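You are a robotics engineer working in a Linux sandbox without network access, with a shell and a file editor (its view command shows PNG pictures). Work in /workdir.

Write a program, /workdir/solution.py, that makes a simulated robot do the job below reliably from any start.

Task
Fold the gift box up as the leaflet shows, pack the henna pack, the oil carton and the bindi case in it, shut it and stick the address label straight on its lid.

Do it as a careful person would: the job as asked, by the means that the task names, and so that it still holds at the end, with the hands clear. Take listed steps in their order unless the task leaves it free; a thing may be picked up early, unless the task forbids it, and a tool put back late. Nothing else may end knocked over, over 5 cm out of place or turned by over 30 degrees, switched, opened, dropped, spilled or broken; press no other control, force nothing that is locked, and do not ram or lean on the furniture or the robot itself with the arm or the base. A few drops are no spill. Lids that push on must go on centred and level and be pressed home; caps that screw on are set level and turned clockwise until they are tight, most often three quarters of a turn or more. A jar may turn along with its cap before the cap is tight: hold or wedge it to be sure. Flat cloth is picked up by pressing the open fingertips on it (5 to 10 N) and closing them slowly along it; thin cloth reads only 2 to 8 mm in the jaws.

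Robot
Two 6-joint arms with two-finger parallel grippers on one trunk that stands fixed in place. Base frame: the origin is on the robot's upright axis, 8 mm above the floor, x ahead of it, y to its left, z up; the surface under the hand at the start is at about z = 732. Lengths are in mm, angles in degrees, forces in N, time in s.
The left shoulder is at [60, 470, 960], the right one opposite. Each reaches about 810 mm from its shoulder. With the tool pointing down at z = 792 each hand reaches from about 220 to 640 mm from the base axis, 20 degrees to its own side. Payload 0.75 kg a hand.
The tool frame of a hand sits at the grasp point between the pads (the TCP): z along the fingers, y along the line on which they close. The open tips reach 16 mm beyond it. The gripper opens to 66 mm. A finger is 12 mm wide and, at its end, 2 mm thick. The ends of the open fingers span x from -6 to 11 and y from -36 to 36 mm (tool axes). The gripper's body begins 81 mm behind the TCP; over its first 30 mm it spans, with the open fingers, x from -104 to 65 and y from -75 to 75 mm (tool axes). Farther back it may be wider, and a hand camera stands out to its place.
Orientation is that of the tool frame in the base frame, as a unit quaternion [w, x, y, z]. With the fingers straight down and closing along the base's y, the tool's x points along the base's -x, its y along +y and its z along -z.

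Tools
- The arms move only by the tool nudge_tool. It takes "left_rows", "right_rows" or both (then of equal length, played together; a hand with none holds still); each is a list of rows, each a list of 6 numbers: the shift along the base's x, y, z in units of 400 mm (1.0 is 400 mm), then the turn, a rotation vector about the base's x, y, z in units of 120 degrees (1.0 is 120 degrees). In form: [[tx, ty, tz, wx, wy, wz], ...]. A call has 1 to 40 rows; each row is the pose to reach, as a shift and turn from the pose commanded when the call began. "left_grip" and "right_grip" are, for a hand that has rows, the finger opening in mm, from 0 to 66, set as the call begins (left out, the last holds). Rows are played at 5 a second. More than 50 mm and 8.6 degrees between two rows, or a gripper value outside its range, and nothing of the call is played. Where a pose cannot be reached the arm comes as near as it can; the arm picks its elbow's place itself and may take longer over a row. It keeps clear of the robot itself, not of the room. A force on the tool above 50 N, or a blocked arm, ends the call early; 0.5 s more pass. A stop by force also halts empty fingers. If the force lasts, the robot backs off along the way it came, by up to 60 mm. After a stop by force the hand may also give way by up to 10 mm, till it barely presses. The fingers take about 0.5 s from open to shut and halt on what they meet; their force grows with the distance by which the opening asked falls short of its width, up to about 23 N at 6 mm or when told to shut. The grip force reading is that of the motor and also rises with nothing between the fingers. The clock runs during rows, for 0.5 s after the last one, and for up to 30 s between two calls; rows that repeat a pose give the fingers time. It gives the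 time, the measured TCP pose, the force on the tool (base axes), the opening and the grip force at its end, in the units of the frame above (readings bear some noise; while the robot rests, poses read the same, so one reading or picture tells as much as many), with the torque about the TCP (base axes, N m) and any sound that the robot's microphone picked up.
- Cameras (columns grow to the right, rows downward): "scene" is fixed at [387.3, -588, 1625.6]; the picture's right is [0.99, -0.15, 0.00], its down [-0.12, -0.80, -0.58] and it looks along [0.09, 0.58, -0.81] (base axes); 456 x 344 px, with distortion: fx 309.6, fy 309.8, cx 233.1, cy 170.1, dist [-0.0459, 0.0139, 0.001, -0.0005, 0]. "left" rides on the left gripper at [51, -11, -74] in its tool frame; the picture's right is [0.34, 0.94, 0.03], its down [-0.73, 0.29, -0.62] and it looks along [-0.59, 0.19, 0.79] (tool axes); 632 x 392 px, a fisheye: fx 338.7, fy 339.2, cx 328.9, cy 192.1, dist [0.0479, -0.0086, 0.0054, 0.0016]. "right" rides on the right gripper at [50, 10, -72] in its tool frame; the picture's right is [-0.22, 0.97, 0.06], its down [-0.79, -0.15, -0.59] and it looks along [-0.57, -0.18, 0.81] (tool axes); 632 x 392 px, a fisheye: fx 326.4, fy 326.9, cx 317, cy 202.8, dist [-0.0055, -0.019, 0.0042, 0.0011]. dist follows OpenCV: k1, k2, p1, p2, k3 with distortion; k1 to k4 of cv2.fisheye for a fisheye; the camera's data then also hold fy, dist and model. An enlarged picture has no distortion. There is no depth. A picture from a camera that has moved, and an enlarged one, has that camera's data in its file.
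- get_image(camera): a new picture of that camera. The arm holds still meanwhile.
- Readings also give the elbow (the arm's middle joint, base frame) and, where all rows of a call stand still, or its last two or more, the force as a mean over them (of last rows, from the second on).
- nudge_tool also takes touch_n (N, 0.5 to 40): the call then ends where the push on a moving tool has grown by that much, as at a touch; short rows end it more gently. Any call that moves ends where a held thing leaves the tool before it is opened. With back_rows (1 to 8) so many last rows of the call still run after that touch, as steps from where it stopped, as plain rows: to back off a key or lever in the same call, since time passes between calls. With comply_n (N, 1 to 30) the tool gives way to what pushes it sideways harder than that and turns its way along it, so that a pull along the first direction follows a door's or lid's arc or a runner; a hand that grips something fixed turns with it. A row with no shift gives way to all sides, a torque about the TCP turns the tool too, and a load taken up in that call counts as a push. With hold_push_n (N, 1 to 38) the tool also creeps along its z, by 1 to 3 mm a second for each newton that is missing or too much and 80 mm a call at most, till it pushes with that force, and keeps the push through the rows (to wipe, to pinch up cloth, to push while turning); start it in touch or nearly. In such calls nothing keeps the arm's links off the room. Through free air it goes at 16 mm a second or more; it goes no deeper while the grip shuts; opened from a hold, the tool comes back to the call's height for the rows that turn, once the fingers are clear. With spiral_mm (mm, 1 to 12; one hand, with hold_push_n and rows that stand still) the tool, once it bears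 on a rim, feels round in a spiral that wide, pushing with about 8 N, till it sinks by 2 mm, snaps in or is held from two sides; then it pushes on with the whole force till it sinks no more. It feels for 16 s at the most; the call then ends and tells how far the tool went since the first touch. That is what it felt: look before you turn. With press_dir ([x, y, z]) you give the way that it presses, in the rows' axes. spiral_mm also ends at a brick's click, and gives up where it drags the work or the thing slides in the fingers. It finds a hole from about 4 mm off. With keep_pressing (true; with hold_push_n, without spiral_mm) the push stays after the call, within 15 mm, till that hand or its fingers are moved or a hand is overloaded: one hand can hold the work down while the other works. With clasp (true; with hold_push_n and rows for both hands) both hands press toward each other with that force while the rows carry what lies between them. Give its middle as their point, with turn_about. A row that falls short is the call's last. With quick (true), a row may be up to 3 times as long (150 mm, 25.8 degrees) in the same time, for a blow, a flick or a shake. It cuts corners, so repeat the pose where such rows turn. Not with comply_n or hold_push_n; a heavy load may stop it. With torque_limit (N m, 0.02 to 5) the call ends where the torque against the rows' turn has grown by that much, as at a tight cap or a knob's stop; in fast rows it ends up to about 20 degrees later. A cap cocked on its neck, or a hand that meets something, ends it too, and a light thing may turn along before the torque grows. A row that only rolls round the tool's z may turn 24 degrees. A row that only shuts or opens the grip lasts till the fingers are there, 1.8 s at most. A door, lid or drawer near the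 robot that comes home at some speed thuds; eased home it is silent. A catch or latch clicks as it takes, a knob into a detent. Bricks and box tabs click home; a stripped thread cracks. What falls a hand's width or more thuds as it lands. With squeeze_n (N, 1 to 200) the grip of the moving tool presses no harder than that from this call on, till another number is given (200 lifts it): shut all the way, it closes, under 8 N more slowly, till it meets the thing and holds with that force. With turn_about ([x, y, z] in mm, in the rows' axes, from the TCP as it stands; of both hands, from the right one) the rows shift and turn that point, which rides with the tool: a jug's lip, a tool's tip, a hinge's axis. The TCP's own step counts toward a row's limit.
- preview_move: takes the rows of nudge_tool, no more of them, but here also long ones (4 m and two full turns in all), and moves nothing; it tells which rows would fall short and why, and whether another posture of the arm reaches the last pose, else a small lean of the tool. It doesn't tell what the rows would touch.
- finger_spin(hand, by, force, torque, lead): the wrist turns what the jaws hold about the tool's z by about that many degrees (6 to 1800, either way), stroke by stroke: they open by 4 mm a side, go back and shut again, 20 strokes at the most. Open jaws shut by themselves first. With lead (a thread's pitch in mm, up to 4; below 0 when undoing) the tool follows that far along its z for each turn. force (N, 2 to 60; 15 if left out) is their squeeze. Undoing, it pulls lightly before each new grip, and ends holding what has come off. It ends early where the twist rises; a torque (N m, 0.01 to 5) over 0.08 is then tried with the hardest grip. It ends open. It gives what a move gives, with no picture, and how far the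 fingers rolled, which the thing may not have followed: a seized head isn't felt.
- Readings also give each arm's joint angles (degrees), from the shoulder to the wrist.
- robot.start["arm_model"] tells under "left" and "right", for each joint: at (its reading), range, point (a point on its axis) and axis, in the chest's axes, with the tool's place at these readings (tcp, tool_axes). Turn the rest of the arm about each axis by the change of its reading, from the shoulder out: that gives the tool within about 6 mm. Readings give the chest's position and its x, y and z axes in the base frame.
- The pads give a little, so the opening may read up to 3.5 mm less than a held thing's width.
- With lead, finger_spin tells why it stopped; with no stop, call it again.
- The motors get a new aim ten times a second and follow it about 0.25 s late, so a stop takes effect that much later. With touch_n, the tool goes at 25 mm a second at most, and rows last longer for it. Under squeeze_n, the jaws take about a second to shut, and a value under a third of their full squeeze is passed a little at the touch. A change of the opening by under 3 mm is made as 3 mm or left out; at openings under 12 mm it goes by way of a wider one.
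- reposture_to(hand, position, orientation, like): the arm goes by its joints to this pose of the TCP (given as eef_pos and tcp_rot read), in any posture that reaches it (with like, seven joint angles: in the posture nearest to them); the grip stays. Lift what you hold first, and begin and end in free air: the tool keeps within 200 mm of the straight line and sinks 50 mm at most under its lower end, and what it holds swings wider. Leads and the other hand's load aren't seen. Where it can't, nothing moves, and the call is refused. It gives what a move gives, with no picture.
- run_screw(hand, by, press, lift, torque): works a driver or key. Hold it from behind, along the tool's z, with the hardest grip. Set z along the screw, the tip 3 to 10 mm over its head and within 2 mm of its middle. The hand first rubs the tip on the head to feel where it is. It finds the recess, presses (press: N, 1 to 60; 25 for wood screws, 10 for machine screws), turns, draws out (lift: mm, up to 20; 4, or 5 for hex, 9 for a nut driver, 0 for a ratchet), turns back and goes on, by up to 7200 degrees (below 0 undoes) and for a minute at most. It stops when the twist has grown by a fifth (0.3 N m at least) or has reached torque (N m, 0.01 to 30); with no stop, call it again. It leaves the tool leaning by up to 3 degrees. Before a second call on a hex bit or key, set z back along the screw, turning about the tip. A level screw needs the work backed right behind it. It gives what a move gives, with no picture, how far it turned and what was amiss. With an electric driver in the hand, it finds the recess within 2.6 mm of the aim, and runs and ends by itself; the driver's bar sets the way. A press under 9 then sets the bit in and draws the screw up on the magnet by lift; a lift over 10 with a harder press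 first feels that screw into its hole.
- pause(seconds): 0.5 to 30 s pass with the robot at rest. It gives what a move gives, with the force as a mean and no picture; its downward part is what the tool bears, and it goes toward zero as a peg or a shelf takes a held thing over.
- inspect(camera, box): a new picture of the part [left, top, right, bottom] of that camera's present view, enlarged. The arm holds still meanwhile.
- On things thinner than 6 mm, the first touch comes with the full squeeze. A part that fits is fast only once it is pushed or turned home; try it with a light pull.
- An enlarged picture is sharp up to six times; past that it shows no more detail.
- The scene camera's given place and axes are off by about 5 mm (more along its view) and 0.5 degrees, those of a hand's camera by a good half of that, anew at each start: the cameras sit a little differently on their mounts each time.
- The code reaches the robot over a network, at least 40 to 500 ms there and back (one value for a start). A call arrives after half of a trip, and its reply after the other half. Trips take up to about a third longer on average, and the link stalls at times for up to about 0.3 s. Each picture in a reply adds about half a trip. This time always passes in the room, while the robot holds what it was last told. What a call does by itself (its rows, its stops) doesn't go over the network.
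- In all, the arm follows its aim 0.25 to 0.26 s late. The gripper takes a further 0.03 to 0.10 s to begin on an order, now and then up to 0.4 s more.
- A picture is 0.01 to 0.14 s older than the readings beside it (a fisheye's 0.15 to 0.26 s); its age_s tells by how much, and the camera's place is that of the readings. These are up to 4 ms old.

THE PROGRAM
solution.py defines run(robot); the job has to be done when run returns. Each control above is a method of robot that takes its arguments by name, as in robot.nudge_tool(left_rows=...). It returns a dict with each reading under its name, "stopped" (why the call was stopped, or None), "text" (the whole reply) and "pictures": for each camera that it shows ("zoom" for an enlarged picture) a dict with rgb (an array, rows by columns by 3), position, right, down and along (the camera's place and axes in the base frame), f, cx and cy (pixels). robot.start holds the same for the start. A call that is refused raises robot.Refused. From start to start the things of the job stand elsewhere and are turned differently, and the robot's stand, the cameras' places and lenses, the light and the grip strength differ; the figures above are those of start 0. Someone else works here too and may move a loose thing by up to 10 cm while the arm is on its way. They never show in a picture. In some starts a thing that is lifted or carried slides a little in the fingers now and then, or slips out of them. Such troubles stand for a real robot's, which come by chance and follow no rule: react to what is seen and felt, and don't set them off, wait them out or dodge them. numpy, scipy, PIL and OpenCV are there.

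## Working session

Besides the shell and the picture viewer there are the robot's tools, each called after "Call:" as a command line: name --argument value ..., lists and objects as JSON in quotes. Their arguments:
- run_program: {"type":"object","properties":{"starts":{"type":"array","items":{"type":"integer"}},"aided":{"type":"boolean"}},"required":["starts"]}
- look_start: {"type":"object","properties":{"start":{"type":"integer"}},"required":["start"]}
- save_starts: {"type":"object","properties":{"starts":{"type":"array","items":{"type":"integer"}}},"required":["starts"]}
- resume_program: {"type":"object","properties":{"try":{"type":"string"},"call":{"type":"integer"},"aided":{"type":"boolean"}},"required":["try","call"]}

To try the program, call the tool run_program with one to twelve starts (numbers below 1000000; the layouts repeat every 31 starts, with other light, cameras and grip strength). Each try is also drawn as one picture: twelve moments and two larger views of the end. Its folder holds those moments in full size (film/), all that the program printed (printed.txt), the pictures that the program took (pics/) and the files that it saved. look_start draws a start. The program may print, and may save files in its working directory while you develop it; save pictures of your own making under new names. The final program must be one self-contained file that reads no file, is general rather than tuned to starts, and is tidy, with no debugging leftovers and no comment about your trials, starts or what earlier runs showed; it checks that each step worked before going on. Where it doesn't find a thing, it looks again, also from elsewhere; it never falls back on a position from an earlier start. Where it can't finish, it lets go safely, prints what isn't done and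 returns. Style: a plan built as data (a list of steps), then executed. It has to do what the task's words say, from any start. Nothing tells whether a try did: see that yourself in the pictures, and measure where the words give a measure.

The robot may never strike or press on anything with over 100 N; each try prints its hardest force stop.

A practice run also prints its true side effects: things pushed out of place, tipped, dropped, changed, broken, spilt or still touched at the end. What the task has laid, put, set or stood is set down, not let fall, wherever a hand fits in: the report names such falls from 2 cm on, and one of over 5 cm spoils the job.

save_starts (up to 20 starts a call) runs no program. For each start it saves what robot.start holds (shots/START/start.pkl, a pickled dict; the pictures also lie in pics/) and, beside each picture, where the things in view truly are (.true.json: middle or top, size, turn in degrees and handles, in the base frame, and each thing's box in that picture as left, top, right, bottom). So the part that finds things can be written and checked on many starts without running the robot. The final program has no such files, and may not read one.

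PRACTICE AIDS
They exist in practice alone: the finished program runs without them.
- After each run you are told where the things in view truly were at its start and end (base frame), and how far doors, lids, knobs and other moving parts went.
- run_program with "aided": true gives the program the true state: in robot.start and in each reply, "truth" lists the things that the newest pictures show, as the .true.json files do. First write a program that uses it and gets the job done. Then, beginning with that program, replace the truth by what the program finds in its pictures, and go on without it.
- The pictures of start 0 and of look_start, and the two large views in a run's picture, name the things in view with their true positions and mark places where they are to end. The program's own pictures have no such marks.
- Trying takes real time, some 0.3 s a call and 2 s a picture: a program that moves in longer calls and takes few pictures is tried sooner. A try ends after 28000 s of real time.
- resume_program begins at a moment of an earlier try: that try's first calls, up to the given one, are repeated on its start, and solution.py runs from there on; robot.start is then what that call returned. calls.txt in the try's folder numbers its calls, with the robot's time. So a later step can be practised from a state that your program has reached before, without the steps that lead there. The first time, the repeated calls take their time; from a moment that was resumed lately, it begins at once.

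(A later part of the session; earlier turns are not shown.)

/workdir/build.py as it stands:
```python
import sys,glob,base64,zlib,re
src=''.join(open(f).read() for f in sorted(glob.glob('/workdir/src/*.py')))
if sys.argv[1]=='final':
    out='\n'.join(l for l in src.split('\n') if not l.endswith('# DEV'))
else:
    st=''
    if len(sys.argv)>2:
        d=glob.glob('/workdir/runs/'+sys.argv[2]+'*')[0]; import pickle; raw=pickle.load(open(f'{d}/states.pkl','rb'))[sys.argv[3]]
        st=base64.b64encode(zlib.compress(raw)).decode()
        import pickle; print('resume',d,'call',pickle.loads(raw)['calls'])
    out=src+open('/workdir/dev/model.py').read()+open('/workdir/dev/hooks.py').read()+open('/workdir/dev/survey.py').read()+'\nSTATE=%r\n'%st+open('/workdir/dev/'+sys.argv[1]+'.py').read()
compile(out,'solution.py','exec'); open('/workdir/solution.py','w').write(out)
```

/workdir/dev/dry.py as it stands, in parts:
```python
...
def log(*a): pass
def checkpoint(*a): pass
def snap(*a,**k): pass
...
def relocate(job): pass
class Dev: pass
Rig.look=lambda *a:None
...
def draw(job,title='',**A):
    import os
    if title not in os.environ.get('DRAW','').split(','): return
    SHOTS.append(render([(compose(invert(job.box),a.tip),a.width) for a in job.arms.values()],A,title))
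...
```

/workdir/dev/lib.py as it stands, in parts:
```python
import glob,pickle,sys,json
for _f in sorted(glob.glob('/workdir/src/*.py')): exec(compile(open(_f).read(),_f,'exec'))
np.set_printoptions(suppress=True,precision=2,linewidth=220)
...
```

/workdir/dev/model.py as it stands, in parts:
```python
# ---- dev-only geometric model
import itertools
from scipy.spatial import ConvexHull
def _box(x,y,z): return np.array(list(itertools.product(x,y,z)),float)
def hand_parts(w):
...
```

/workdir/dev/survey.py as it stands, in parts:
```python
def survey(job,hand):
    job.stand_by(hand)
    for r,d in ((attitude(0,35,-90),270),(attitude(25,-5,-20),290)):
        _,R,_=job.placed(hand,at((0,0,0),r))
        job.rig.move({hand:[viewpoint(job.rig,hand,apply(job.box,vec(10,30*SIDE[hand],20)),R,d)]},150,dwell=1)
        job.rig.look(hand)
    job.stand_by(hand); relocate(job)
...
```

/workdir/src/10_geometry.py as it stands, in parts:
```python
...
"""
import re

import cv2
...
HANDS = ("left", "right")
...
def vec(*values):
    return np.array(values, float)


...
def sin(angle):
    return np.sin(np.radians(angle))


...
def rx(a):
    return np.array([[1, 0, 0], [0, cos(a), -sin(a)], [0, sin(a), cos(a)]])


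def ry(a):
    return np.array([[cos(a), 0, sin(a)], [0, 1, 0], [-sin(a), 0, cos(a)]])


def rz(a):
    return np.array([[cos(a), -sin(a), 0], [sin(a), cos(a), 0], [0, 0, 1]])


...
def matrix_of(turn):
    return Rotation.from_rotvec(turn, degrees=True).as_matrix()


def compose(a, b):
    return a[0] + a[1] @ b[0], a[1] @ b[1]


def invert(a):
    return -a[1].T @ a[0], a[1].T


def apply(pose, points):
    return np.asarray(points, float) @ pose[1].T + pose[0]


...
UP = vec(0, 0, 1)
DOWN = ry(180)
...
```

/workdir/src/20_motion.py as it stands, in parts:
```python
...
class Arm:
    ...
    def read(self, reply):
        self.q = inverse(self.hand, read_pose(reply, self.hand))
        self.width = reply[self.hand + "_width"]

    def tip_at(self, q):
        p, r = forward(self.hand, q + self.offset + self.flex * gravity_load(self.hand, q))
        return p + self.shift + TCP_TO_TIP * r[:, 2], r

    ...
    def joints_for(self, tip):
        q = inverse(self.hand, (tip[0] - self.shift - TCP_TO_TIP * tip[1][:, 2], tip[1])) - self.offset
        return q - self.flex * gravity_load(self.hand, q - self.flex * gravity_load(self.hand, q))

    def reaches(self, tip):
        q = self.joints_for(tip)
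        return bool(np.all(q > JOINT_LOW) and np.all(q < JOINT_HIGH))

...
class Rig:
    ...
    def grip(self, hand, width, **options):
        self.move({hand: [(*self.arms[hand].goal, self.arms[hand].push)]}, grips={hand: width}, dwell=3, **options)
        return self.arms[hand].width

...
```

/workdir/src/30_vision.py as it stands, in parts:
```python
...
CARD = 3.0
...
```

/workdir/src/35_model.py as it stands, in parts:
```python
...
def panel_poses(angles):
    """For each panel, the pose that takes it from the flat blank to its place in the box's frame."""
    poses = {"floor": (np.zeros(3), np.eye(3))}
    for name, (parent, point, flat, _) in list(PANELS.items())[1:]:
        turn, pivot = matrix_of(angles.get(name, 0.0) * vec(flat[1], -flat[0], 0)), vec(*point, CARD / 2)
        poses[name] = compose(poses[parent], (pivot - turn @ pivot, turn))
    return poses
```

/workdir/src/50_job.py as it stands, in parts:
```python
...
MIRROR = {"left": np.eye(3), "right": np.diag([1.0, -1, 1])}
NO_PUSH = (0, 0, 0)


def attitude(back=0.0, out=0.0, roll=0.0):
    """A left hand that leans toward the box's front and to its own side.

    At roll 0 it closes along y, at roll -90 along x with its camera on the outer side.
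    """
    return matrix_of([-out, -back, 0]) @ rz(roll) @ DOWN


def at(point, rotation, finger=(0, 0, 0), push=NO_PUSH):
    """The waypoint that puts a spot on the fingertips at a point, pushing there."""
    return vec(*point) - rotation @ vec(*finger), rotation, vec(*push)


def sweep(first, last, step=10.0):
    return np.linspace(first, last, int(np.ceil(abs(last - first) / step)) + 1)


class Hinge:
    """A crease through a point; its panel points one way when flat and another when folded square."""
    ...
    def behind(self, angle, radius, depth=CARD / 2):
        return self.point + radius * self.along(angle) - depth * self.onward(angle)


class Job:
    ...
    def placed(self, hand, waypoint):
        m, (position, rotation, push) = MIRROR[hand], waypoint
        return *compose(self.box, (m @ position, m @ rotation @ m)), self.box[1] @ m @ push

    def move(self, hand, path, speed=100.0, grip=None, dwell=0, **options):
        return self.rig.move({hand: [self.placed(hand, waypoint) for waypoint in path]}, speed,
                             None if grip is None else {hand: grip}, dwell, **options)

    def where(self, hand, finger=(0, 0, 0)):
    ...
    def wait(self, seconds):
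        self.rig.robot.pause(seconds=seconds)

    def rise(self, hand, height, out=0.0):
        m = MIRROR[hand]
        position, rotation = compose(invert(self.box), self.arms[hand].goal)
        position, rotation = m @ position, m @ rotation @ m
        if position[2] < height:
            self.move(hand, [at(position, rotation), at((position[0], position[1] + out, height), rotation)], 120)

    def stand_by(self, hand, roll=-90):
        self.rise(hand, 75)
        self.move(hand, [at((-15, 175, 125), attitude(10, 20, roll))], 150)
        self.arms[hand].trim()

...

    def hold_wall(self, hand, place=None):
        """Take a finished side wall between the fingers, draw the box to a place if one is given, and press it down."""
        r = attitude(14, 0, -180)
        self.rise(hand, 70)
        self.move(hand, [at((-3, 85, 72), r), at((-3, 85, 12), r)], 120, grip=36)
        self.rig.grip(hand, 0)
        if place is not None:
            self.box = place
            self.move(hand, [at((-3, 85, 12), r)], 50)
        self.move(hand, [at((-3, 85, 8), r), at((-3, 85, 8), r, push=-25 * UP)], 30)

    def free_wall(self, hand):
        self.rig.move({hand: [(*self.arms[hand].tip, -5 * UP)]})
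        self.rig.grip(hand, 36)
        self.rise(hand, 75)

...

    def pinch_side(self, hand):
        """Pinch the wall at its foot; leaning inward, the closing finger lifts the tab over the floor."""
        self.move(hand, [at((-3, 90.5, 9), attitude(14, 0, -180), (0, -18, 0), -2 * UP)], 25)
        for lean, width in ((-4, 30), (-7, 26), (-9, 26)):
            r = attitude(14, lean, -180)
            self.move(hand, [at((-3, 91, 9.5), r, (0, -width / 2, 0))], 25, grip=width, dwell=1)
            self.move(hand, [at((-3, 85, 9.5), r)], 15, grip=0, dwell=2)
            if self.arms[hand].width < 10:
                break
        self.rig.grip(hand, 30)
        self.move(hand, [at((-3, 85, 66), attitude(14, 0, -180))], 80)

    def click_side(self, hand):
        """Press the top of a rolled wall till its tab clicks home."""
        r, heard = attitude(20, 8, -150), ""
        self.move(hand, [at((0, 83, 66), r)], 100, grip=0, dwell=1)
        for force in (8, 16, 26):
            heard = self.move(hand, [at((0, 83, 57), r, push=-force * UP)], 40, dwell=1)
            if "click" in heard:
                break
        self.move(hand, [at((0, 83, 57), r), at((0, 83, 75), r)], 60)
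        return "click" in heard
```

```bash
cd /workdir && ./L 048 80 170 | grep -v '|  $' | tail -n +6
```

```text
#226 L [-2 76 34] e[0.3 -2.1 3.1] F[1 -1 5] w52 | Lfe=101 Lbe=89 Lo=88 Lt=90 Li=24 
#227 L [-3 70 35] e[1 2 -1.1] F[-2 5 2] w42 | Lfe=93 Lo=89 Lt=93 Li=30 
#228 L [-3 73 26] e[1.6 0.8 2.2] F[-2 6 6] w34 | Lbe=90 Lo=90 Lt=99 Li=38 
#229 R [-3 -84 7] e[-0.4 0.3 -0 ] F[-0 0 -1] w8 GAP 7 rail/rail | Li=37 
#230 R [-3 -84 7] e[-0.5 0.2 -0.1] F[0 -0 -2] w36 GAP 8 rail/rail | Lfe=92 Li=38 Rfe=89 Rbe=89 Rt=93 
#231 R [-3 -84 75] e[-0.8 -0.4 -0.4] F[-1 0 -3] w36 | Li=39 
#233 R [-15 -175 125] e[-0.5 0.8 0.3] F[4 3 -1] w36 | F=89 
== checkpoint rolled call 233 t 576 cpu 0 box[381, -38, 745] y0 t0 F=89 B=89 lid=1 Lfe=92 Lbe=90 Lo=90 Lt=99 Li=39 Lw=-1 Rfe=89? Rbe=89? Ro=90? Rt=93? Ri=86? Rw=-10
#234 L [-3 73 9] e[1.1 0.2 1.8] F[-3 5 5] w34 | Li=52 
#235 L [-3 76 8] e[0.5 -1.2 2.4] F[-3 6 2] w30 | box[381,-39,745] Lfe=91 Lbe=89 Lo=89 Lt=98 Li=59 
#236 L [-3 85 9] e[-0.6 -3 2.7] F[3 -7 -2] w8 | box[380,-42,745] Lfe=90 Lbe=90 Lo=90 Lt=71 Li=110 
#237 L [-3 85 9] e[-0.9 -3.3 2.6] F[1 -1 -0] w30 | box[379,-39,745] lid=2 Lfe=89 Lbe=89 Lo=88 Lt=74 Li=91 
#238 L [-3 85 66] e[-0.4 -0.1 -0.5] F[4 -6 -2] w30 | box[378,-22,767] y-2 t15 Lo=87 Lt=69 Li=79 
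#239 L [-0 83 66] e[-0.3 0.3 -1.2] F[4 -6 -0] w11 | box[427,-25,799] y30 t9 Lo=90 Lt=71 Li=105 
#240 L [-0 83 57] e[-4.6 7 -13.4] F[1 -0 2] w11 | box[423,-18,776] t7 
#241 L [-0 83 57] e[-9.4 12.7 -23.7] F[0 0 1] w11 | box[418,-12,763] y31 t6 
#242 L [-0 83 57] e[-12.9 18.3 -32.9] F[1 0 5] w11 | box[415,-6,753] t5 
#243 L [-0 83 75] e[-0.7 -0.8 -1 ] F[-0 -0 -4] w11 | box[426,-27,811] y30 t10 
False
#245 L [-15 175 125] e[-0.3 0.8 1.3] F[3 -4 -1] w11 | box[447,132,854] y90 t31 Li=106 
#247 L [-5 161 123] e[-0.3 -0.2 -1.2] F[-4 2 -0] w10 | box[454,108,838] y87 t46 
#249 L [-118 19 156] e[-0.8 -0.4 -0.9] F[-2 7 -1] w8 | box[290,62,895] y163 t35 Lfe=90 Lbe=90 Lt=72 Li=109 
#251 L [-15 175 125] e[-0.3 0.2 -0.1] F[0 -2 1] w8 | box[450,136,860] y92 t32 Li=108 
  relocate [446.83 145.21 744.69] 89.2
Traceback (most recent call last):
<run_path>.Failed: the right hand cannot reach along its path
```

```bash
cd /workdir && python3 - <<'E'
s=open('src/50_job.py').read()
a=s.index("    def pinch_side"); b=s.index("    def click_side")
s=s[:a]+'''    def pinch_side(self, hand):
        """Pinch the wall at its foot and slide down it. Leaning inward, the closing finger lifts the tab over the floor."""
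        self.move(hand, [at((-3, 90.5, 11), attitude(14, 0, -180), (0, -18, 0), -2 * UP)], 25)
        for lean, width in ((-4, 30), (-7, 26), (-9, 26)):
            r = attitude(14, lean, -180)
            self.move(hand, [at((-3, 91, 11.5), r, (0, -width / 2, 0))], 25, grip=width, dwell=1)
            self.move(hand, [at((-3, 85, 11.5), r)], 25, grip=0, dwell=5, squeeze_n=14)
            if self.arms[hand].width < 10.5:
                break
        r = attitude(14, 0, -180)
        self.move(hand, [at((-3, 85, 11), r)], 25)
        heard = self.move(hand, [at((-3, 85, 6), r, push=-32 * UP)], 25, dwell=8)
        self.rig.move({hand: [(*self.arms[hand].tip, -4 * UP)]})
        self.rig.grip(hand, 30, squeeze_n=200)
        self.move(hand, [at((-3, 85, 66), r)], 80)
        return "click" in heard

'''+s[b:]
open('src/50_job.py','w').write(s)
E
cat > dev/e3.py <<'E'
def experiment(job):
    job.pinch_side('left') or log(job.click_side('left'))
    job.stand_by('left');  survey(job,'left'); survey(job,'right');  checkpoint('sides'); snap('done')
E
python3 dev/dry.py e3 048 rolled 2>&1 | grep -v wide;  python3 build.py e3 048 rolled
```

```text
resume /workdir/runs/048_start1 call 233
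```

Call:
resume_program --try "048_start1" --call 233 --aided true

```text
start 1: the program ran to its end; ended at 624 s after 25 calls; force stops 0; side effects: none; picture: runs/049_start1/film.png
truly, at the start (base frame, mm): gift box middle [384.0, 35.0, 745.0], turned -93.0 degrees; henna pack middle [612.0, 349.0, 759.0], turned 135.0 degrees; gift box inside top [388.0, 34.0, 746.0], turned -93.0 degrees; oil carton middle [575.0, 295.0, 761.0], turned 101.0 degrees; bindi case middle [511.0, 272.0, 759.0], turned 57.0 degrees; address label middle [411.0, -401.0, 818.0], turned -70.0 degrees; gift box left inner wall middle [394.0, 208.0, 745.0], turned to -0.0 degrees (shut 90.0, open 0.0); gift box left wall top middle [392.0, 179.0, 745.0], turned to -0.0 degrees (shut 90.0, open 0.0); gift box left outer wall middle [390.0, 149.0, 745.0], turned to -0.0 degrees (shut 90.0, open 0.0); gift box left front ear middle [313.0, 146.0, 745.0], turned to -0.0 degrees (shut 90.0, open 0.0); gift box right front ear middle [301.0, -68.0, 745.0], turned to -0.0 degrees (shut 90.0, open 0.0); gift box left back ear middle [466.0, 137.0, 745.0], turned to 0.0 degrees (shut 90.0, open 0.0); gift box right outer wall middle [377.0, -80.0, 745.0], turned to -0.0 degrees (shut 90.0, open 0.0); gift box right wall top middle [376.0, -110.0, 745.0], turned to -0.0 degrees (shut 90.0, open 0.0); gift box front wall middle [306.0, 39.0, 745.0], turned to 0.0 degrees (shut 90.0, open 0.0); gift box right inner wall middle [374.0, -139.0, 745.0], turned to -0.0 degrees (shut 90.0, open 0.0)
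truly, at the end (base frame, mm): gift box middle [378.0, -39.0, 745.0], turned -91.0 degrees; henna pack middle [612.0, 349.0, 759.0], turned 135.0 degrees; gift box inside top [382.0, -39.0, 746.0], turned -91.0 degrees; oil carton middle [575.0, 295.0, 761.0], turned 101.0 degrees; bindi case middle [511.0, 272.0, 759.0], turned 57.0 degrees; address label middle [411.0, -401.0, 818.0], turned -70.0 degrees; gift box left lid wing middle [432.0, 57.0, 848.0], turned to -1.2 degrees (shut 90.0, open 0.0); gift box right lid wing middle [433.0, -135.0, 848.0], turned to -9.9 degrees (shut 90.0, open 0.0); gift box right wall top middle [378.0, -124.0, 797.0], turned to 93.0 degrees (shut 90.0, open 0.0); gift box left wall top middle [379.0, 46.0, 798.0], turned to 86.1 degrees (shut 90.0, open 0.0); gift box right outer wall middle [378.0, -127.0, 771.0], turned to 89.5 degrees (shut 90.0, open 0.0); gift box left outer wall middle [379.0, 50.0, 771.0], turned to 89.5 degrees (shut 90.0, open 0.0); gift box right front ear middle [348.0, -124.0, 770.0], turned to 89.4 degrees (shut 90.0, open 0.0); gift box left front ear middle [350.0, 46.0, 770.0], turned to 89.5 degrees (shut 90.0, open 0.0); gift box right inner wall middle [378.0, -120.0, 772.0], turned to 86.2 degrees (shut 90.0, open 0.0); gift box left inner wall middle [379.0, 43.0, 772.0], turned to 93.1 degrees (shut 90.0, open 0.0)
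truly, parts that move: gift box left inner wall turns from 90 (shut) to 0 (open) degrees: -0 at the start, -0 to 110.5 on the way, 93.1 at the end; gift box left wall top turns from 90 (shut) to 0 (open) degrees: -0 at the start, -0 to 99 on the way, 86.1 at the end; gift box left outer wall turns from 90 (shut) to 0 (open) degrees: -0 at the start, -0 to 90.4 on the way, 89.5 at the end; gift box left front ear turns from 90 (shut) to 0 (open) degrees: -0 at the start, -0 to 100.7 on the way, 89.5 at the end; gift box right front ear turns from 90 (shut) to 0 (open) degrees: -0 at the start, -0 to 89.5 on the way, 89.4 at the end; gift box left back ear turns from 90 (shut) to 0 (open) degrees: 0 at the start, 0 to 89.8 on the way, 89.4 at the end; gift box right outer wall turns from 90 (shut) to 0 (open) degrees: -0 at the start, -0 to 90 on the way, 89.5 at the end; gift box right wall top turns from 90 (shut) to 0 (open) degrees: -0 at the start, -0 to 94.5 on the way, 93 at the end
END box[378, -39, 745] y-1 t0 F=89? B=89? lid=2 Lfe=90? Lbe=89? Lo=90 Lt=86 Li=93 Lw=-1 Rfe=89 Rbe=89? Ro=90 Rt=93 Ri=86 Rw=-10
```

```bash
cd /workdir && ./L 049 80 170 | grep -v '|  $'
```

```text
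runs/049_start1
11:04
#234 L [-3 73 11] e[1.6 0.4 2.2] F[-2 5 4] w34 | box[381,-38,745] y0 t0 F=89 B=89 lid=1 Lfe=92 Lbe=90 Lo=90 Lt=99 Li=51 Lw=-1 Rfe=89 Rbe=89 Ro=90 Rt=93 Ri=86 Rw=-10 
#235 L [-3 76 10] e[1 -0.7 2.2] F[-3 6 3] w28 | box[381,-39,745] Li=59 
#236 L [-3 85 11] e[0.5 0.6 1.6] F[3 -5 -2] w19 | box[379,-34,745] Lfe=89 Lbe=89 Lo=89 Lt=78 Li=91 
#237 L [-3 78 10] e[-0 0.7 0.9] F[-4 6 2] w26 | box[380,-38,745] Lt=73 Li=100 
#238 L [-3 85 11] e[-0.5 -1.2 0.6] F[4 -6 -3] w9 | box[379,-40,745] t1 Lfe=90 Lbe=90 Lo=90 Lt=70 Li=110 
#239 L [-3 85 11] e[-0.6 0.2 0.1] F[4 -7 -3] w9 | box[378,-38,746] 
#240 L [-3 85 6] e[-0.9 0.4 -1.6] F[1 -2 27] w9 | box[378,-38,745] t0 Lt=86 Li=95 ['heard: click']
#241 L [-4 85 4] e[0 -0 0.3] F[-1 0 -1] w9 | Lt=87 Li=94 
#242 L [-4 85 4] e[0.2 -0.8 0.2] F[-2 0 -2] w30 | box[378,-39,745] y-1 Lbe=89 Lt=86 Li=93 
#243 L [-3 85 66] e[0.1 0.1 0.4] F[-1 0 -3] w30 | lid=2 
  relocate [378.33 -38.67 744.69] -0.4
  relocate [378.33 -38.67 744.69] -0.4
== checkpoint sides call 257 t 624 cpu 0 box[378, -39, 745] y-1 t0 F=89? B=89? lid=2 Lfe=90? Lbe=89? Lo=90 Lt=86 Li=93 Lw=-1 Rfe=89? Rbe=89? Ro=90 Rt=93 Ri=86 Rw=-10
  snap 1 done box[378, -39, 745] y-1 t0 F=89? B=89? lid=2 Lfe=90? Lbe=89? Lo=90 Lt=86 Li=93 Lw=-1 Rfe=89 Rbe=89? Ro=90 Rt=93 Ri=86 Rw=-10
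```

```bash
cd /workdir; sed -i 's/((-4, 30), (-7, 26), (-9, 26))/((-7, 30), (-9, 26), (-11, 26))/' src/50_job.py; cat show.py; python3 - <<'E'
import json,glob,numpy as np
for n in range(20):
    T={}
    for f in glob.glob(f'/workdir/shots/{n}/pics/*.true.json')+glob.glob(f'/workdir/shots/{n}/*.true.json'):
        d=json.load(open(f))
        for t in (d if isinstance(d,list) else d.get('things',d)): T[t['name']]=t
    s=''
    for k in ('henna pack','oil carton','bindi case','address label','gift box'):
        if k in T:
            c=np.array(T[k]['centre']); sh=np.array([60,470 if k!='address label' else -470])
            s+=' | %3.0f %4.0f r%3.0f y%4.0f'%(c[0],c[1],np.linalg.norm(c[:2]-sh),T[k]['yaw'])+(' %s'%'x'.join('%.0f'%v for v in T[k]['size']) if k[0] in 'hob' else '')
        else: s+=' | --'
    print('%2d'%n,s)
E
```

```text
import json,sys
for s in sys.argv[1:]:
    seen={}
    for c in ['scene','left','right']:
        for t in json.load(open(f'shots/{s}/pics/000_{c}.true.json'))['things']:
            t.pop('box',None); seen[t['name']]=t
    print('---',s)
    for k in sorted(seen): print(seen[k])
 0  | 540  341 r497 y  67 125x30x17 | 470  352 r427 y  85 68x23x23 | 412  369 r366 y 121 53x42x16 | 425 -357 r382 y -62 | 367   45 r524 y -72
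 1  | 612  349 r565 y 135 125x30x17 | 575  295 r544 y 101 66x22x21 | 511  272 r493 y  57 53x43x17 | 411 -401 r358 y -70 | 384   35 r542 y -93
 2  | 542  218 r544 y  53 125x30x17 | 458  249 r455 y 137 67x23x23 | 383  272 r379 y -21 50x40x15 | 319 -390 r271 y -98 | 312  -44 r572 y -92
 3  | 625  145 r652 y-146 125x30x17 | 584  219 r581 y   1 69x24x23 | 530  274 r509 y-108 52x42x16 | 296 -378 r253 y-118 | 294  -52 r572 y -97
 4  | 439  193 r469 y-153 125x30x17 | 421  252 r422 y  56 75x26x24 | 354  344 r320 y -85 47x37x15 | 396 -400 r343 y-120 | 319 -152 r674 y -83
 5  | 422  180 r464 y -22 125x30x17 | 404  274 r396 y 109 71x24x23 | 434  352 r392 y  36 50x40x15 | 322 -452 r263 y -86 | 305  -57 r581 y -98
 6  | 431  285 r415 y  56 125x30x17 | 380  329 r350 y   7 70x24x20 | 370  414 r315 y  83 50x40x17 | 292 -371 r252 y-116 | 293  -26 r548 y -83
 7  | 600  404 r544 y   4 125x30x17 | 557  333 r516 y -29 72x25x22 | 582  258 r563 y  45 52x41x16 | 297 -369 r258 y-123 | 372  -31 r590 y -73
 8  | 397  277 r388 y -52 125x30x17 | 489  335 r450 y  27 65x22x22 | 554  380 r502 y  37 49x40x15 | 341 -351 r305 y -93 | 335    2 r543 y -88
 9  | 260  308 r257 y -14 125x30x17 | 314  393 r265 y-103 65x22x22 | 326  472 r266 y -25 51x41x16 | 417 -300 r395 y -65 | 356   79 r490 y-119
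10  | 500  186 r524 y -12 125x30x17 | 502  261 r489 y-129 74x25x22 | 542  363 r494 y  74 50x40x15 | 340 -368 r298 y-106 | 300  -40 r564 y -97
11  | 505  242 r500 y -20 125x30x17 | 501  334 r461 y  65 70x24x23 | 537  418 r480 y-166 53x42x16 | 471 -363 r425 y-122 | 373   26 r543 y-101
12  | 565  366 r516 y 132 125x30x17 | 484  341 r443 y -70 76x26x24 | 451  245 r451 y-143 47x38x17 | 367 -391 r317 y-120 | 324  -16 r553 y -91
13  | 558  292 r529 y 127 125x30x17 | 492  243 r488 y-151 73x25x22 | 403  224 r422 y -34 52x42x15 | 387 -433 r329 y-126 | 376 -114 r664 y-100
14  | 282  467 r222 y  71 125x30x17 | 354  431 r297 y -33 73x25x22 | 417  366 r372 y -45 51x41x15 | 436 -293 r416 y -54 | 341  -29 r573 y -71
15  | 603  229 r594 y -87 125x30x17 | 532  176 r556 y-164 69x23x24 | 452  160 r500 y-164 51x41x17 | 273 -430 r217 y -88 | 342 -157 r687 y -71
16  | 462  166 r504 y  98 125x30x17 | 521  161 r555 y 115 72x25x21 | 604  165 r624 y 171 51x41x16 | 292 -421 r237 y-111 | 318  -61 r590 y -90
17  | 365  411 r311 y -60 125x30x17 | 421  443 r362 y 103 70x24x24 | 473  464 r413 y -41 46x37x17 | 522 -246 r513 y -62 | 400   96 r505 y -63
18  | 297  433 r240 y  36 125x30x17 | 356  362 r315 y  63 69x24x24 | 405  316 r378 y 154 49x39x15 | 413 -299 r392 y -68 | 299   14 r515 y -89
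19  | 424  311 r397 y -28 125x30x17 | 490  350 r446 y  65 65x22x21 | 550  411 r494 y-161 53x43x15 | 443 -379 r394 y -67 | 324  -14 r551 y -90
```

```bash
cd /workdir && cat src/30_vision.py src/40_calibrate.py
```

```text
# ---------------------------------------------------------------- pictures

def camera_pose(picture):
    axes = np.array([picture["right"], picture["down"], picture["along"]], float).T
    return vec(*picture["position"]), Rotation.from_matrix(axes).as_matrix()


def sample(image, pixels):
    """Image values at pixels; NaN outside the picture."""
    grid = pixels.astype(np.float32).reshape(len(pixels), -1, 2)
    values = cv2.remap(image, grid[..., 0], grid[..., 1], cv2.INTER_LINEAR,
                       borderMode=cv2.BORDER_CONSTANT, borderValue=(np.nan,) * 4)
    return values.reshape(pixels.shape[:-1] + image.shape[2:])


class View:
    """A picture with its lens and the camera's pose."""

    def __init__(self, picture, pose):
        self.lens = {key: value for key, value in picture.items() if key != "rgb"}
        self.rgb = np.asarray(picture["rgb"], np.uint8)
        self.pose = pose

    def pixels(self, points):
        """Pixels of points given in the camera's frame."""
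        lens = self.lens
        x, y, z = np.moveaxis(points, -1, 0)
        if lens.get("model") == "fisheye":
            radius = np.hypot(x, y) + 1e-9
            angle = np.arctan2(radius, z)
            gain = angle * np.polyval([*lens["dist"][::-1], 1], angle ** 2) / radius
            x, y = x * gain, y * gain
        else:
            x, y = x / np.maximum(z, 1e-3), y / np.maximum(z, 1e-3)
            if "dist" in lens:
                k1, k2, p1, p2, k3 = lens["dist"]
                r2 = x * x + y * y
                gain = np.polyval([k3, k2, k1, 1], r2)
                x, y = (x * gain + 2 * p1 * x * y + p2 * (r2 + 2 * x * x),
                        y * gain + p1 * (r2 + 2 * y * y) + 2 * p2 * x * y)
        return np.stack([lens["cx"] + lens["f"] * x, lens["cy"] + lens.get("fy", lens["f"]) * y], -1)

    def project(self, points):
        return self.pixels(apply(invert(self.pose), points))

    def smooth(self):
        return cv2.GaussianBlur(self.rgb.astype(np.float32), (0, 0), 0.7)

    def dark(self):
        """Where the robot's own black parts fill the picture."""
        value = self.smooth().max(-1)
        dark = value < 0.42 * np.percentile(value, 75)
        return ndi.binary_dilation(ndi.binary_opening(dark, iterations=2), iterations=3)

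    def pinkness(self):
        """High on the card, lower on the table, NaN on the robot."""
        pink = np.log(self.smooth() + 12) @ np.float32([0.3, -1, 0.7])
        pink[self.dark()] = np.nan
        return pink


def edge_points(polygon, step=4.0, shortest=5.0, trim=1.5):
    """Points along a flat polygon's sides, and the outward normals there."""
    polygon = np.asarray(polygon, float)
    following = np.roll(polygon, -1, 0)
    winding = np.sign(np.sum(polygon[:, 0] * following[:, 1] - polygon[:, 1] * following[:, 0]))
    points, normals = [], []
    for a, b in zip(polygon, following):
        length = np.linalg.norm(b - a)
        if length >= shortest:
            along, count = (b - a) / length, max(1, int((length - 2 * trim) / step))
            for s in trim + (np.arange(count) + 0.5) / count * (length - 2 * trim):
                points.append([*(a + along * s), 0])
                normals.append([winding * along[1], -winding * along[0], 0])
    return np.array(points), np.array(normals)


def strongest(response, offsets, reach):
    """For each row, the offset of the highest response, nearer ones preferred, and its height."""
    best = np.clip((response * np.exp(-0.5 * (offsets / reach) ** 2)).argmax(1), 1, len(offsets) - 2)
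    before, peak, after = (response[np.arange(len(best)), best + d] for d in (-1, 0, 1))
    fine = np.clip(0.5 * (before - after) / (before - 2 * peak + after - 1e-9), -1, 1)
    return offsets[best] + fine * (offsets[1] - offsets[0]), peak


# ---------------------------------------------------------------- the flat blank

CARD = 3.0
HALF_OUTLINE = [
    (-93.8, 0), (-94.6, 3.8), (-96.7, 7.1), (-100, 9.2), (-103.7, 10), (-103.7, 85), (-101.6, 85), (-100, 106.7),
    (-85.9, 131.4), (-58.3, 131.4), (-54.3, 127.4), (-52.3, 127.4), (-52.3, 141.4), (-48.4, 141.4), (-45.4, 197.5),
    (-8, 197.5), (-7, 200.2), (7, 200.2), (8, 197.5), (45.4, 197.5), (48.4, 141.4), (52.3, 141.4), (52.3, 127.4),
    (54.3, 127.4), (58.3, 131.4), (85.9, 131.4), (100, 106.7), (101.6, 85), (103.5, 85), (103.5, 77), (105.8, 77),
    (108.8, 88.5), (118, 100), (133, 111.8), (148.5, 120), (181.5, 120), (196.1, 77), (203, 77), (203, 72), (229, 72),
    (236.5, 70), (242.8, 65.3), (247.2, 59), (249.2, 51.7), (249.2, 0)]
OUTLINE = np.array(HALF_OUTLINE + [(x, -y) for x, y in HALF_OUTLINE[-2:0:-1]])


def search_blank(view, height):
    """Rough pose of the flat blank anywhere on the table."""
    cell, half = 4.0, 75
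    xs, ys = np.arange(-150, 950, cell), np.arange(-650, 650, cell)
    ground = np.stack([*np.meshgrid(xs, ys, indexing="ij"), np.full((len(xs), len(ys)), height)], -1)
    pink = sample(view.pinkness(), view.project(ground))
    slopes = np.nan_to_num(np.stack([ndi.gaussian_filter(pink, 0.7, order=o, truncate=2) for o in ((1, 0), (0, 1))], -1))
    slopes /= np.linalg.norm(slopes, axis=-1, keepdims=True) + 0.02
    slopes = cv2.GaussianBlur(slopes.astype(np.float32), (0, 0), 2.0)
    points, normals = edge_points(OUTLINE)
    found = []
    for yaw in range(-60, 61, 3):
        template = np.zeros((2 * half + 1, 2 * half + 1, 2), np.float32)
        cells = np.round((points @ rz(yaw).T)[:, :2] / cell).astype(int) + half
        np.add.at(template, tuple(cells.T), -(normals @ rz(yaw).T)[:, :2])
        _, score, _, (j, i) = cv2.minMaxLoc(cv2.matchTemplate(slopes, template, cv2.TM_CCORR))
        found.append((score, xs[i + half], ys[j + half], yaw))
    _, x, y, yaw = max(found)
    return vec(x, y, height), rz(yaw)


def fit_blank(view, guess, reaches=(30, 20, 12, 7, 4, 3)):
    """The flat blank's pose in the camera's frame, and how many outline points agree with it."""
    pink = view.pinkness()
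    points, normals = edge_points(OUTLINE)
    points[:, 2] = CARD
    pose = compose(invert(view.pose), guess)
    for reach in reaches:
        seen = apply(pose, points)
        pixels = view.pixels(seen)
        along = unit(view.pixels(apply(pose, points + 0.5 * np.cross(UP, normals))) - pixels)
        out = np.c_[-along[:, 1], along[:, 0]]
        offsets = np.arange(-reach - 3, reach + 3.01, 0.5)
        profiles = sample(pink, pixels[:, None] + out[:, None] * offsets[:, None])
        drop = -ndi.gaussian_filter1d(profiles, 1.6 if reach < 10 else 3, axis=1, order=1, truncate=2.5)
        shift, strength = strongest(np.nan_to_num(drop)[:, 5:-5], offsets[5:-5], reach)
        if np.sum(strength > 0) < 30:
            return pose, 0
        use = strength > 0.4 * np.percentile(strength[strength > 0], 70)
        target, out, seen = (pixels + out * shift[:, None])[use], out[use], seen[use]
        centre = seen.mean(0)

        def nudge(x):
            return centre + x[3:] - matrix_of(x[:3]) @ centre, matrix_of(x[:3])

        fit = least_squares(lambda x: np.sum((view.pixels(apply(nudge(x), seen)) - target) * out, 1),
                            np.zeros(6), loss="cauchy", f_scale=max(0.4, reach / 8), max_nfev=20)
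        pose = compose(nudge(fit.x), pose)
    return pose, int(np.sum(np.abs(fit.fun) < 0.8))


# ---------------------------------------------------------------- calibration

NOMINAL_TABLE = 740.0
# Bearing from the shoulder, lean along it, lean across it, roll, and the camera's distance from the blank.
CALIBRATION_VIEWS = [(0, 0, 0, -50, 300), (0, -30, 0, -70, 230), (0, -35, -25, -30, 210), (0, 5, -20, -20, 230),
                     (0, 10, 0, 15, 200), (0, -30, 0, 0, 200), (0, -25, 25, 35, 230), (0, -5, 25, -20, 200),
                     (0, -20, 15, -95, 220), (0, -15, -15, -120, 240)]


def viewpoint(rig, hand, target, rotation, distance):
    """The fingertip pose from which the hand's camera sees a point, clear of the fingers."""
    position, axes = rig.mounts[hand]
    ray = unit(axes @ vec(0, -0.2, 1))
    return target - rotation @ (position + distance * ray), rotation


def find_blank(rig):
    """Look for the flat blank from above, with either hand and from several places."""
    for hand, x, y in (("right", 310, -80), ("left", 310, 120), ("right", 360, -200), ("left", 380, 60)):
        rig.move({hand: [(vec(x, y, 1020), ry(10) @ DOWN)], OTHER[hand]: [rest_pose(OTHER[hand])]}, 160)
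        view = rig.look(hand)
        seen, agreeing = fit_blank(view, search_blank(view, NOMINAL_TABLE))
        if agreeing > 110:
            position = compose(view.pose, seen)
            return position[0], rz(yaw_of(position))
    raise Failed("the flat box is nowhere to be seen")


def rest_pose(hand):
    return vec(330, 380 * SIDE[hand], 1000), rz(-20 * SIDE[hand]) @ DOWN


def survey_blank(rig, hand, blank):
    """See the blank from many postures: a list of (joint angles, the blank's pose in the camera)."""
    arm, s, shots = rig.arms[hand], -SIDE[hand], []
    target = apply(blank, vec(55, 0, 0))
    bearing = atan2(*(target - shoulder(hand))[1::-1])
    for swing, lean, tilt, roll, distance in CALIBRATION_VIEWS:
        for extra in range(0, 40, 5):
            rotation = rz(bearing + s * swing) @ ry(lean - extra) @ rx(s * tilt) @ rz(s * roll) @ DOWN
            position, _ = viewpoint(rig, hand, target, rotation, distance)
            position[2] = max(position[2], blank[0][2] + 110)
            position[0] += max(0, 260 - (position - 215 * rotation[:, 2])[0], 260 - position[0])
            if arm.joints_for((position, rotation))[2] > 45:
                break
        rig.move({hand: [(position, rotation)]}, 150, dwell=1)
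        arm.remember()
        view = rig.look(hand)
        seen, agreeing = fit_blank(view, blank)
        if agreeing < 100:
            seen, agreeing = fit_blank(view, search_blank(view, blank[0][2]))
        if agreeing >= 90:
            shots.append((arm.q, seen))
    rig.move({hand: [rest_pose(hand)]}, 160)
    arm.remember()
    return shots


def solve_calibration(rig, shots, blank):
    """Fit both arms' joint errors, their cameras' mounts and the blank's pose to the shots."""
    spread = np.r_[0.7, 0.7, 0.8, 1.5, 2.0, 2.5, 0.001, 0.05, 0.15, 0.3, 0.3, 0.001, [1.5] * 3, [3.0] * 3, [0.3] * 3]
    usual = np.zeros(21)
    usual[8] = 0.15
    mounts = dict(rig.mounts)
    marks = np.array([[-60, 110, 0], [-60, -110, 0], [180, 0, 0]], float)

    def adopt(x):
        for hand, own in zip(HANDS, x[4:].reshape(2, -1) * spread + usual):
            arm = rig.arms[hand]
            arm.offset, arm.flex, arm.shift = own[:6], own[6:12], own[12:15]
            rig.mounts[hand] = mounts[hand][0] + own[15:18], matrix_of(own[18:]) @ mounts[hand][1]
        return blank[0] + x[:3], rz(x[3]) @ blank[1]

    def errors(x):
        pose, rows = adopt(x), []
        for hand in HANDS:
            for q, seen in shots[hand]:
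                points = np.vstack([marks, invert(seen)[0] * 0.6])
                camera = compose(rig.arms[hand].tip_at(q), rig.mounts[hand])
                rows.append((apply(compose(camera, seen), points) - apply(pose, points)).ravel())
        return np.array(rows)

    x = np.zeros(46)
    for scale in (6.0, 1.5):
        x = least_squares(lambda x: np.r_[scale * np.arcsinh(errors(x).ravel() / 0.8 / scale), x[4:]], x, max_nfev=5).x
    misses = np.sqrt(np.mean(errors(x) ** 2, 1))
    return adopt(x), misses


def calibrate(rig):
    blank = find_blank(rig)
    rig.move({hand: [rest_pose(hand)] for hand in HANDS}, 160)
    shots = {hand: survey_blank(rig, hand, blank) for hand in HANDS}
    blank, misses = solve_calibration(rig, shots, blank)
    log("calibration", [len(s) for s in shots.values()], misses, blank[0], yaw_of(blank))  # DEV
    for arm in rig.arms.values():
        arm.learn_servo()
        log(arm.hand, arm.offset, arm.flex, arm.shift, rig.mounts[arm.hand][0], arm.sag, arm.friction)  # DEV
    return blank
```

```bash
cd /workdir && python3 - <<'E'
s=open('src/50_job.py').read()
s=s.replace('''    def move(self, hand, path, speed=100.0, grip=None, dwell=0, **options):
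        return self.rig.move({hand: [self.placed(hand, waypoint) for waypoint in path]}, speed,
                             None if grip is None else {hand: grip}, dwell, **options)
''','''    def move(self, hands, path, speed=100.0, grip=None, dwell=0, **options):
        hands = HANDS if hands == HANDS else (hands,)
        return self.rig.move({hand: [self.placed(hand, waypoint) for waypoint in path] for hand in hands}, speed,
                             None if grip is None else dict.fromkeys(hands, grip), dwell, **options)
''')
a=s.index("    def hold_wall"); b=s.index("    def free_wall")
s=s[:a]+'''    def hold_wall(self, hand, place=None, z=12):
        """Take a finished side wall between the fingers, draw the box to a place if one is given, and press it down."""
        r = attitude(14, 0, -180)
        self.rise(hand, 70)
        self.move(hand, [at((-3, 85, 72), r)], 120, grip=26)
        self.move(hand, [at((-3, 85, z), r)], 80)
        self.rig.grip(hand, 0)
        if place is not None:
            self.box = place
            self.move(hand, [at((-3, 85, z), r)], 50)
        self.move(hand, [at((-3, 85, z - 4), r), at((-3, 85, z - 4), r, push=-22 * UP)], 30)

'''+s[b:]
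s=s.replace("self.rig.grip(hand, 36)\n        self.rise","self.rig.grip(hand, 26)\n        self.rise")
open('src/50_job.py','w').write(s)
open('src/60_pack.py','w').write('''
    # ------------------------------------------------------------ packing

    def travel(self, hand, target, height, grip=None):
        """Go by the joints from above where the hand is to above a pose."""
        arm, top = self.arms[hand], self.box[0][2] + height
        ends = [arm.joints_for((vec(*position[:2], max(position[2], top)), rotation)) for position, rotation in (arm.goal, target[:2])]
        path = [arm.tip_at(q) for q in np.linspace(*ends, int(np.abs(ends[1] - ends[0]).max() / 15) + 2)]
        return self.rig.move({hand: [(vec(*p[:2], max(p[2], top)), r) for p, r in path]}, 160, None if grip is None else {hand: grip})

    def grasps(self, hand, thing):
        """Ways to take a thing by its long sides, the most upright first: (fingertip pose, lean along the thing)."""
        arm, found = self.arms[hand], []
        point = thing.centre + (GRASP_HEIGHT - thing.size[2] / 2) * UP
        for turn, along, across in itertools.product((0, 180), (0, -8, 8, -16, 16), (0, -6, 6, -12, 12, -18, 18)):
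            rotation = rz(thing.yaw + turn) @ rx(across) @ ry(along) @ DOWN
            pose = point + abs(sin(across)) * thing.size[1] / 2 * UP, rotation
            if all(arm.reaches((pose[0] + z * UP, rotation)) for z in (0, 100)):
                found.append((abs(along) + 2 * abs(across) + abs(arm.joints_for(pose)[5] + 60) / 40, pose, along))
        return [entry[1:] for entry in sorted(found, key=lambda entry: entry[0])]

    def pick(self, hand, thing):
        (position, rotation), along = self.grasps(hand, thing)[0]
        self.travel(hand, (position, rotation), 110, grip=min(66, thing.size[1] + 22))
        self.rig.move({hand: [(position + 35 * UP, rotation)]}, 120)
        self.rig.move({hand: [(position, rotation)]}, 50, dwell=1)
        self.rig.move({hand: [(position, rotation)]}, grips={hand: 0}, dwell=6, squeeze_n=GENTLE_GRIP)
        self.rig.move({hand: [(position + 90 * UP, rotation)]}, 100)
        return along

    def put(self, hand, thing, along, x, y, roll, tilt):
        """Set a held thing down in the box, tilted so that the hand clears the walls and the open lid."""
        _, width, height = thing.size
        r = (attitude(tilt, 0, roll) if roll == -90 else attitude(0, tilt, roll)) @ ry(along)
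        low = vec(x, y, CARD + 4 + GRASP_HEIGHT + width / 2 * sin(tilt))
        away = [at(low - distance * r[:, 2], r) for distance in (0, 35, 75)] + [at((-25, 60, 100), attitude(15, 0, roll) @ ry(along))]
        self.travel(hand, self.placed(hand, at((-30, 185, 110), away[-1][1])), 110)
        self.move(hand, away[:0:-1], 100)
        self.move(hand, away[:1], 40, dwell=1)
        draw(self, 'p', F=89, B=89, lid=2, Lo=90, Lt=90, Li=90, Ro=90, Rt=90, Ri=90, Lfe=90, Lbe=90, Rfe=90, Rbe=90)  # DEV
        self.rig.grip(hand, np.hypot(width, height) + 2.5, squeeze_n=200)
        self.move(hand, away[1:2], 40)
        self.move(hand, away[2:] + [at((-30, 185, 110), away[-1][1])], 140)

    # ------------------------------------------------------------ shutting

    def lid_crease(self, point, flat, lid=None):
        pose = panel_poses(self.angles if lid is None else dict(self.angles, lid=lid))["lid"]
        return Hinge(apply(pose, vec(*point, CARD / 2)), pose[1] @ vec(*flat, 0), pose[1] @ UP), pose[1] @ ry(90)

    def twist(self, hands, hinge, r, radius, angle, seconds):
        """Take a free panel between the fingers and bend it over."""
        axis = np.cross(hinge.flat, hinge.square)

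        def spot(a, back=0.0):
            return at(hinge.behind(a, radius, 0), matrix_of(a * axis) @ r, (2, 0, back - 6))

        self.move(hands, [spot(0, 50)], 140, grip=40)
        self.move(hands, [spot(0)], 80)
        self.move(hands, [spot(0)], grip=0, dwell=3)
        self.move(hands, [spot(a) for a in sweep(0, angle)], 60)
        draw(self, 't', F=89, B=89, lid=2, Lo=90, Lt=90, Li=90, Ro=90, Rt=90, Ri=90, Lfe=90, Lbe=90, Rfe=90, Rbe=90, **(dict(flap=60, Lw=angle, Rw=angle) if hands == HANDS else dict(flap=angle)))  # DEV
        self.wait(seconds)
        self.move(hands, [spot(a) for a in sweep(angle, 0.58 * angle)[1:]], 80)
        self.move(hands, [spot(0.58 * angle)], grip=20, dwell=1)
        self.move(hands, [spot(0.58 * angle, 50)], 80)

    def wedge(self, hands, hinge, r, radius, first, last, corner):
        """Fold a bent panel on with one fingertip, and close the other finger on the panel beyond the crease."""
        def spot(a, width, back=0.0):
            return at(hinge.behind(a, radius), r, (corner, -width / 2, back))

        width = radius + 7
        self.move(hands, [spot(first, width, 45)], 140, grip=width)
        self.move(hands, [spot(first, width, 8)] + [spot(a, width) for a in sweep(first, 115)], 50)
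        for a in sweep(115, last, 18)[1:]:
            width = radius * sin(a) + CARD
            self.move(hands, [spot(a, width)], 50, grip=width)
        draw(self, 'w', F=89, B=89, lid=2, Lo=90, Lt=90, Li=90, Ro=90, Rt=90, Ri=90, Lfe=90, Lbe=90, Rfe=90, Rbe=90, **(dict(flap=60, Lw=last, Rw=last) if hands == HANDS else dict(flap=last, Lw=90, Rw=90)))  # DEV
        return spot(last, width)

    def bend_flap(self):
        self.stand_by("right", -180)
        self.hold_wall("right", z=28)
        hinge, lid = self.lid_crease((202.6, 58), (1, 0))
        self.move("left", [at((0, 160, 190), attitude(0, 45, -90))], 150)
        self.twist("left", hinge, lid @ attitude(0, 70, -90), 27, 112, 4)
        self.move("left", [at((0, 160, 190), attitude(0, 45, -90))], 150)
        self.free_wall("right")
        self.stand_by("right")
        self.stand_by("left")

    def bend_wings(self):
        hinge, lid = self.lid_crease((168, 77), (0, 1))
        self.move(HANDS, [at((20, 150, 180), attitude(0, 18, -90))], 150)
        self.twist(HANDS, hinge, lid @ attitude(0, 18, -90), 26, 82, 4)
        self.move(HANDS, [at((30, 160, 170), attitude(0, 25, -90))], 150)
        checkpoint('twisted')  # DEV
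        position, r, _ = self.wedge(HANDS, hinge, lid @ attitude(0, 68, -90), 29, 42, 152, -5)
        self.wait(10)
        self.move(HANDS, [at(position + (-6, 8, 0), r)], 50, grip=50)
        self.move(HANDS, [at(position + (-10, 60, 15), r)], 80)

    def shut_lid(self):
        hinge, lid = self.lid_crease((202.6, 35), (1, 0))
        self.stand_by("right")
        self.move("left", [at((20, 130, 215), attitude(0, 25, -90))], 150)
        held = self.wedge("left", hinge, lid @ attitude(-14, 8, -90), 27, 55, 145, 2)
        path = []
        for a in sweep(self.angles["lid"], 71):
            swing = compose(panel_poses(dict(self.angles, lid=a))["lid"], invert(panel_poses(self.angles)["lid"]))
            path.append((*compose(swing, held[:2]), swing[1] @ (2 * hinge.square - 6 * hinge.flat)))
        self.move("left", path, 60)
        r = attitude(0, 40, -90)

        def on_lid(a, above=0.0, force=0.0):
            return at(apply(panel_poses(dict(self.angles, lid=a))["lid"], vec(180, 35, -above)), r, (10, 0, 0), -force * UP)

        self.move("right", [at(on_lid(71, 40)[0] + (0, 60, 0), r), on_lid(71, 12)], 140, grip=0)
        self.move("right", [on_lid(71, 0, 2)], 40)
        draw(self, 's', F=89, B=89, lid=71, Lo=90, Lt=90, Li=90, Ro=90, Rt=90, Ri=90, Lfe=90, Lbe=90, Rfe=90, Rbe=90, flap=145, Lw=90, Rw=90)  # DEV
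        checkpoint('swung')  # DEV
        position, rotation, _ = path[-1]
        self.move("left", [at(position, rotation, (0, 0, 8)), at(position, rotation, (0, 0, 45))], 50, grip=28)
        self.move("left", [at((-60, 150, 140), attitude(5, 5, -90))], 150)
        self.move("right", [on_lid(a, 0, 3) for a in sweep(76, 90, 5)], 40)
        for force in (8, 14, 22):
            self.move("right", [on_lid(90, 0, force)], 40, dwell=1)
        self.move("right", [on_lid(90), on_lid(90, 60)], 60)
''')
s=open('src/10_geometry.py').read().replace("import re\n","import itertools\nimport re\n"); open('src/10_geometry.py','w').write(s)
s=open('src/50_job.py').read().replace("NO_PUSH = (0, 0, 0)\n","NO_PUSH = (0, 0, 0)\nGRASP_HEIGHT = 5.0\nGENTLE_GRIP = 9.0\n"); open('src/50_job.py','w').write(s)
E
cat >> dev/survey.py <<'E'
class Thing:
    def __init__(s,name):
        t=Dev.truth[name]; s.centre=vec(*t['centre'])+vec(0,0,1.0); s.size=vec(*t['size']); s.yaw=t['yaw']
E
sed -i "s/^class Dev: pass/class Dev: truth=pickle.loads(pickle.load(open('\/workdir\/runs\/049_start1\/states.pkl','rb'))['sides'])['truth']/" dev/dry.py
cat > dev/e3.py <<'E'
def experiment(job):
    for name,x,y,roll,tilt in (('henna pack',26,0,-90,28),('bindi case',-15,-37,-180,7),('oil carton',-5,31,-90,11)):
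        t=Thing(name); job.put('left',t,job.pick('left',t),x,y,roll,tilt); log(name,Dev.truth[name])
    survey(job,'left'); checkpoint('packed'); snap('packed'); log([(n,apply(invert(job.box),Dev.truth[n]['centre']),Dev.truth[n]['yaw']) for n in ('henna pack','bindi case','oil carton')])
    job.bend_flap(); relocate(job); checkpoint('flap'); snap('flap')
    job.bend_wings(); job.stand_by('left'); job.stand_by('right'); snap('wings'); relocate(job); checkpoint('wings')
    job.shut_lid(); job.stand_by('right'); snap('shut'); relocate(job); checkpoint('shut')
E
DRAW=p,t,w,s python3 dev/dry.py e3 049 sides 2>&1 | grep -v '^[^;]*wide[^;]*$'
```

```text
Traceback (most recent call last):
  File "/workdir/dev/dry.py", line 2, in <module>
    exec(open('/workdir/dev/lib.py').read()); exec(open('/workdir/dev/model.py').read())
    ~~~~^^^^^^^^^^^^^^^^^^^^^^^^^^^^^^^^^^^^
  File "<string>", line 2, in <module>
  File "/workdir/src/60_pack.py", line 4
    def travel(self, hand, target, height, grip=None):
IndentationError: unexpected indent
```

```bash
cd /workdir && python3 - <<'E'
s=open('dev/lib.py').read()
s=s.replace("for _f in sorted(glob.glob('/workdir/src/*.py')): exec(compile(open(_f).read(),_f,'exec'))","_s=''.join(open(_f).read() for _f in sorted(glob.glob('/workdir/src/*.py'))); open('/tmp/all.py','w').write(_s); exec(compile(_s,'/tmp/all.py','exec'))")
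open('dev/lib.py','w').write(s)
E
DRAW=p,t,w,s python3 dev/dry.py e3 049 sides 2>&1 | grep -v '^[^;]*wide[^;]*$'
```

```text
  _m/put L joint 2 j1 13; card 1 cam flap 11
  _m/put L joint -3 j1 4; card 1 cam flap 2
  _m/grip/put L joint -3 j1 0
  _m/put L joint -2 j1 0; card 1 cam flap 4
  _m/put L card 1 cam flap 1
  _m/twist/bend_flap L jump -352 8; joint -7 j5 7; wide -271 body 24
  _m/bend_flap L jump -348 5; joint -5 j5 5
  _m/twist/bend_wings L hands 3 rail/rail 18
  _m/twist/bend_wings L hands 7 rail/rail 0
  _m/wedge/shut_lid L jump -37 2; joint -11 j2 3
  _m/wedge/shut_lid L joint -11 j2 11
  _m/wedge/shut_lid L joint -11 j2 1
  _m/wedge/shut_lid L joint -11 j2 1
  _m/shut_lid L joint -11 j2 1
  _m/shut_lid R card -5 rail flap 7
  _m/shut_lid R card -9 rail flap 1
  _m/shut_lid R card -7 rail flap 0
  _m/shut_lid R card -4 rail flap 0
  _m/shut_lid R card -4 rail flap 1
  _m/shut_lid R card -4 rail flap 1
  _m/shut_lid R card -5 rail flap 7
```

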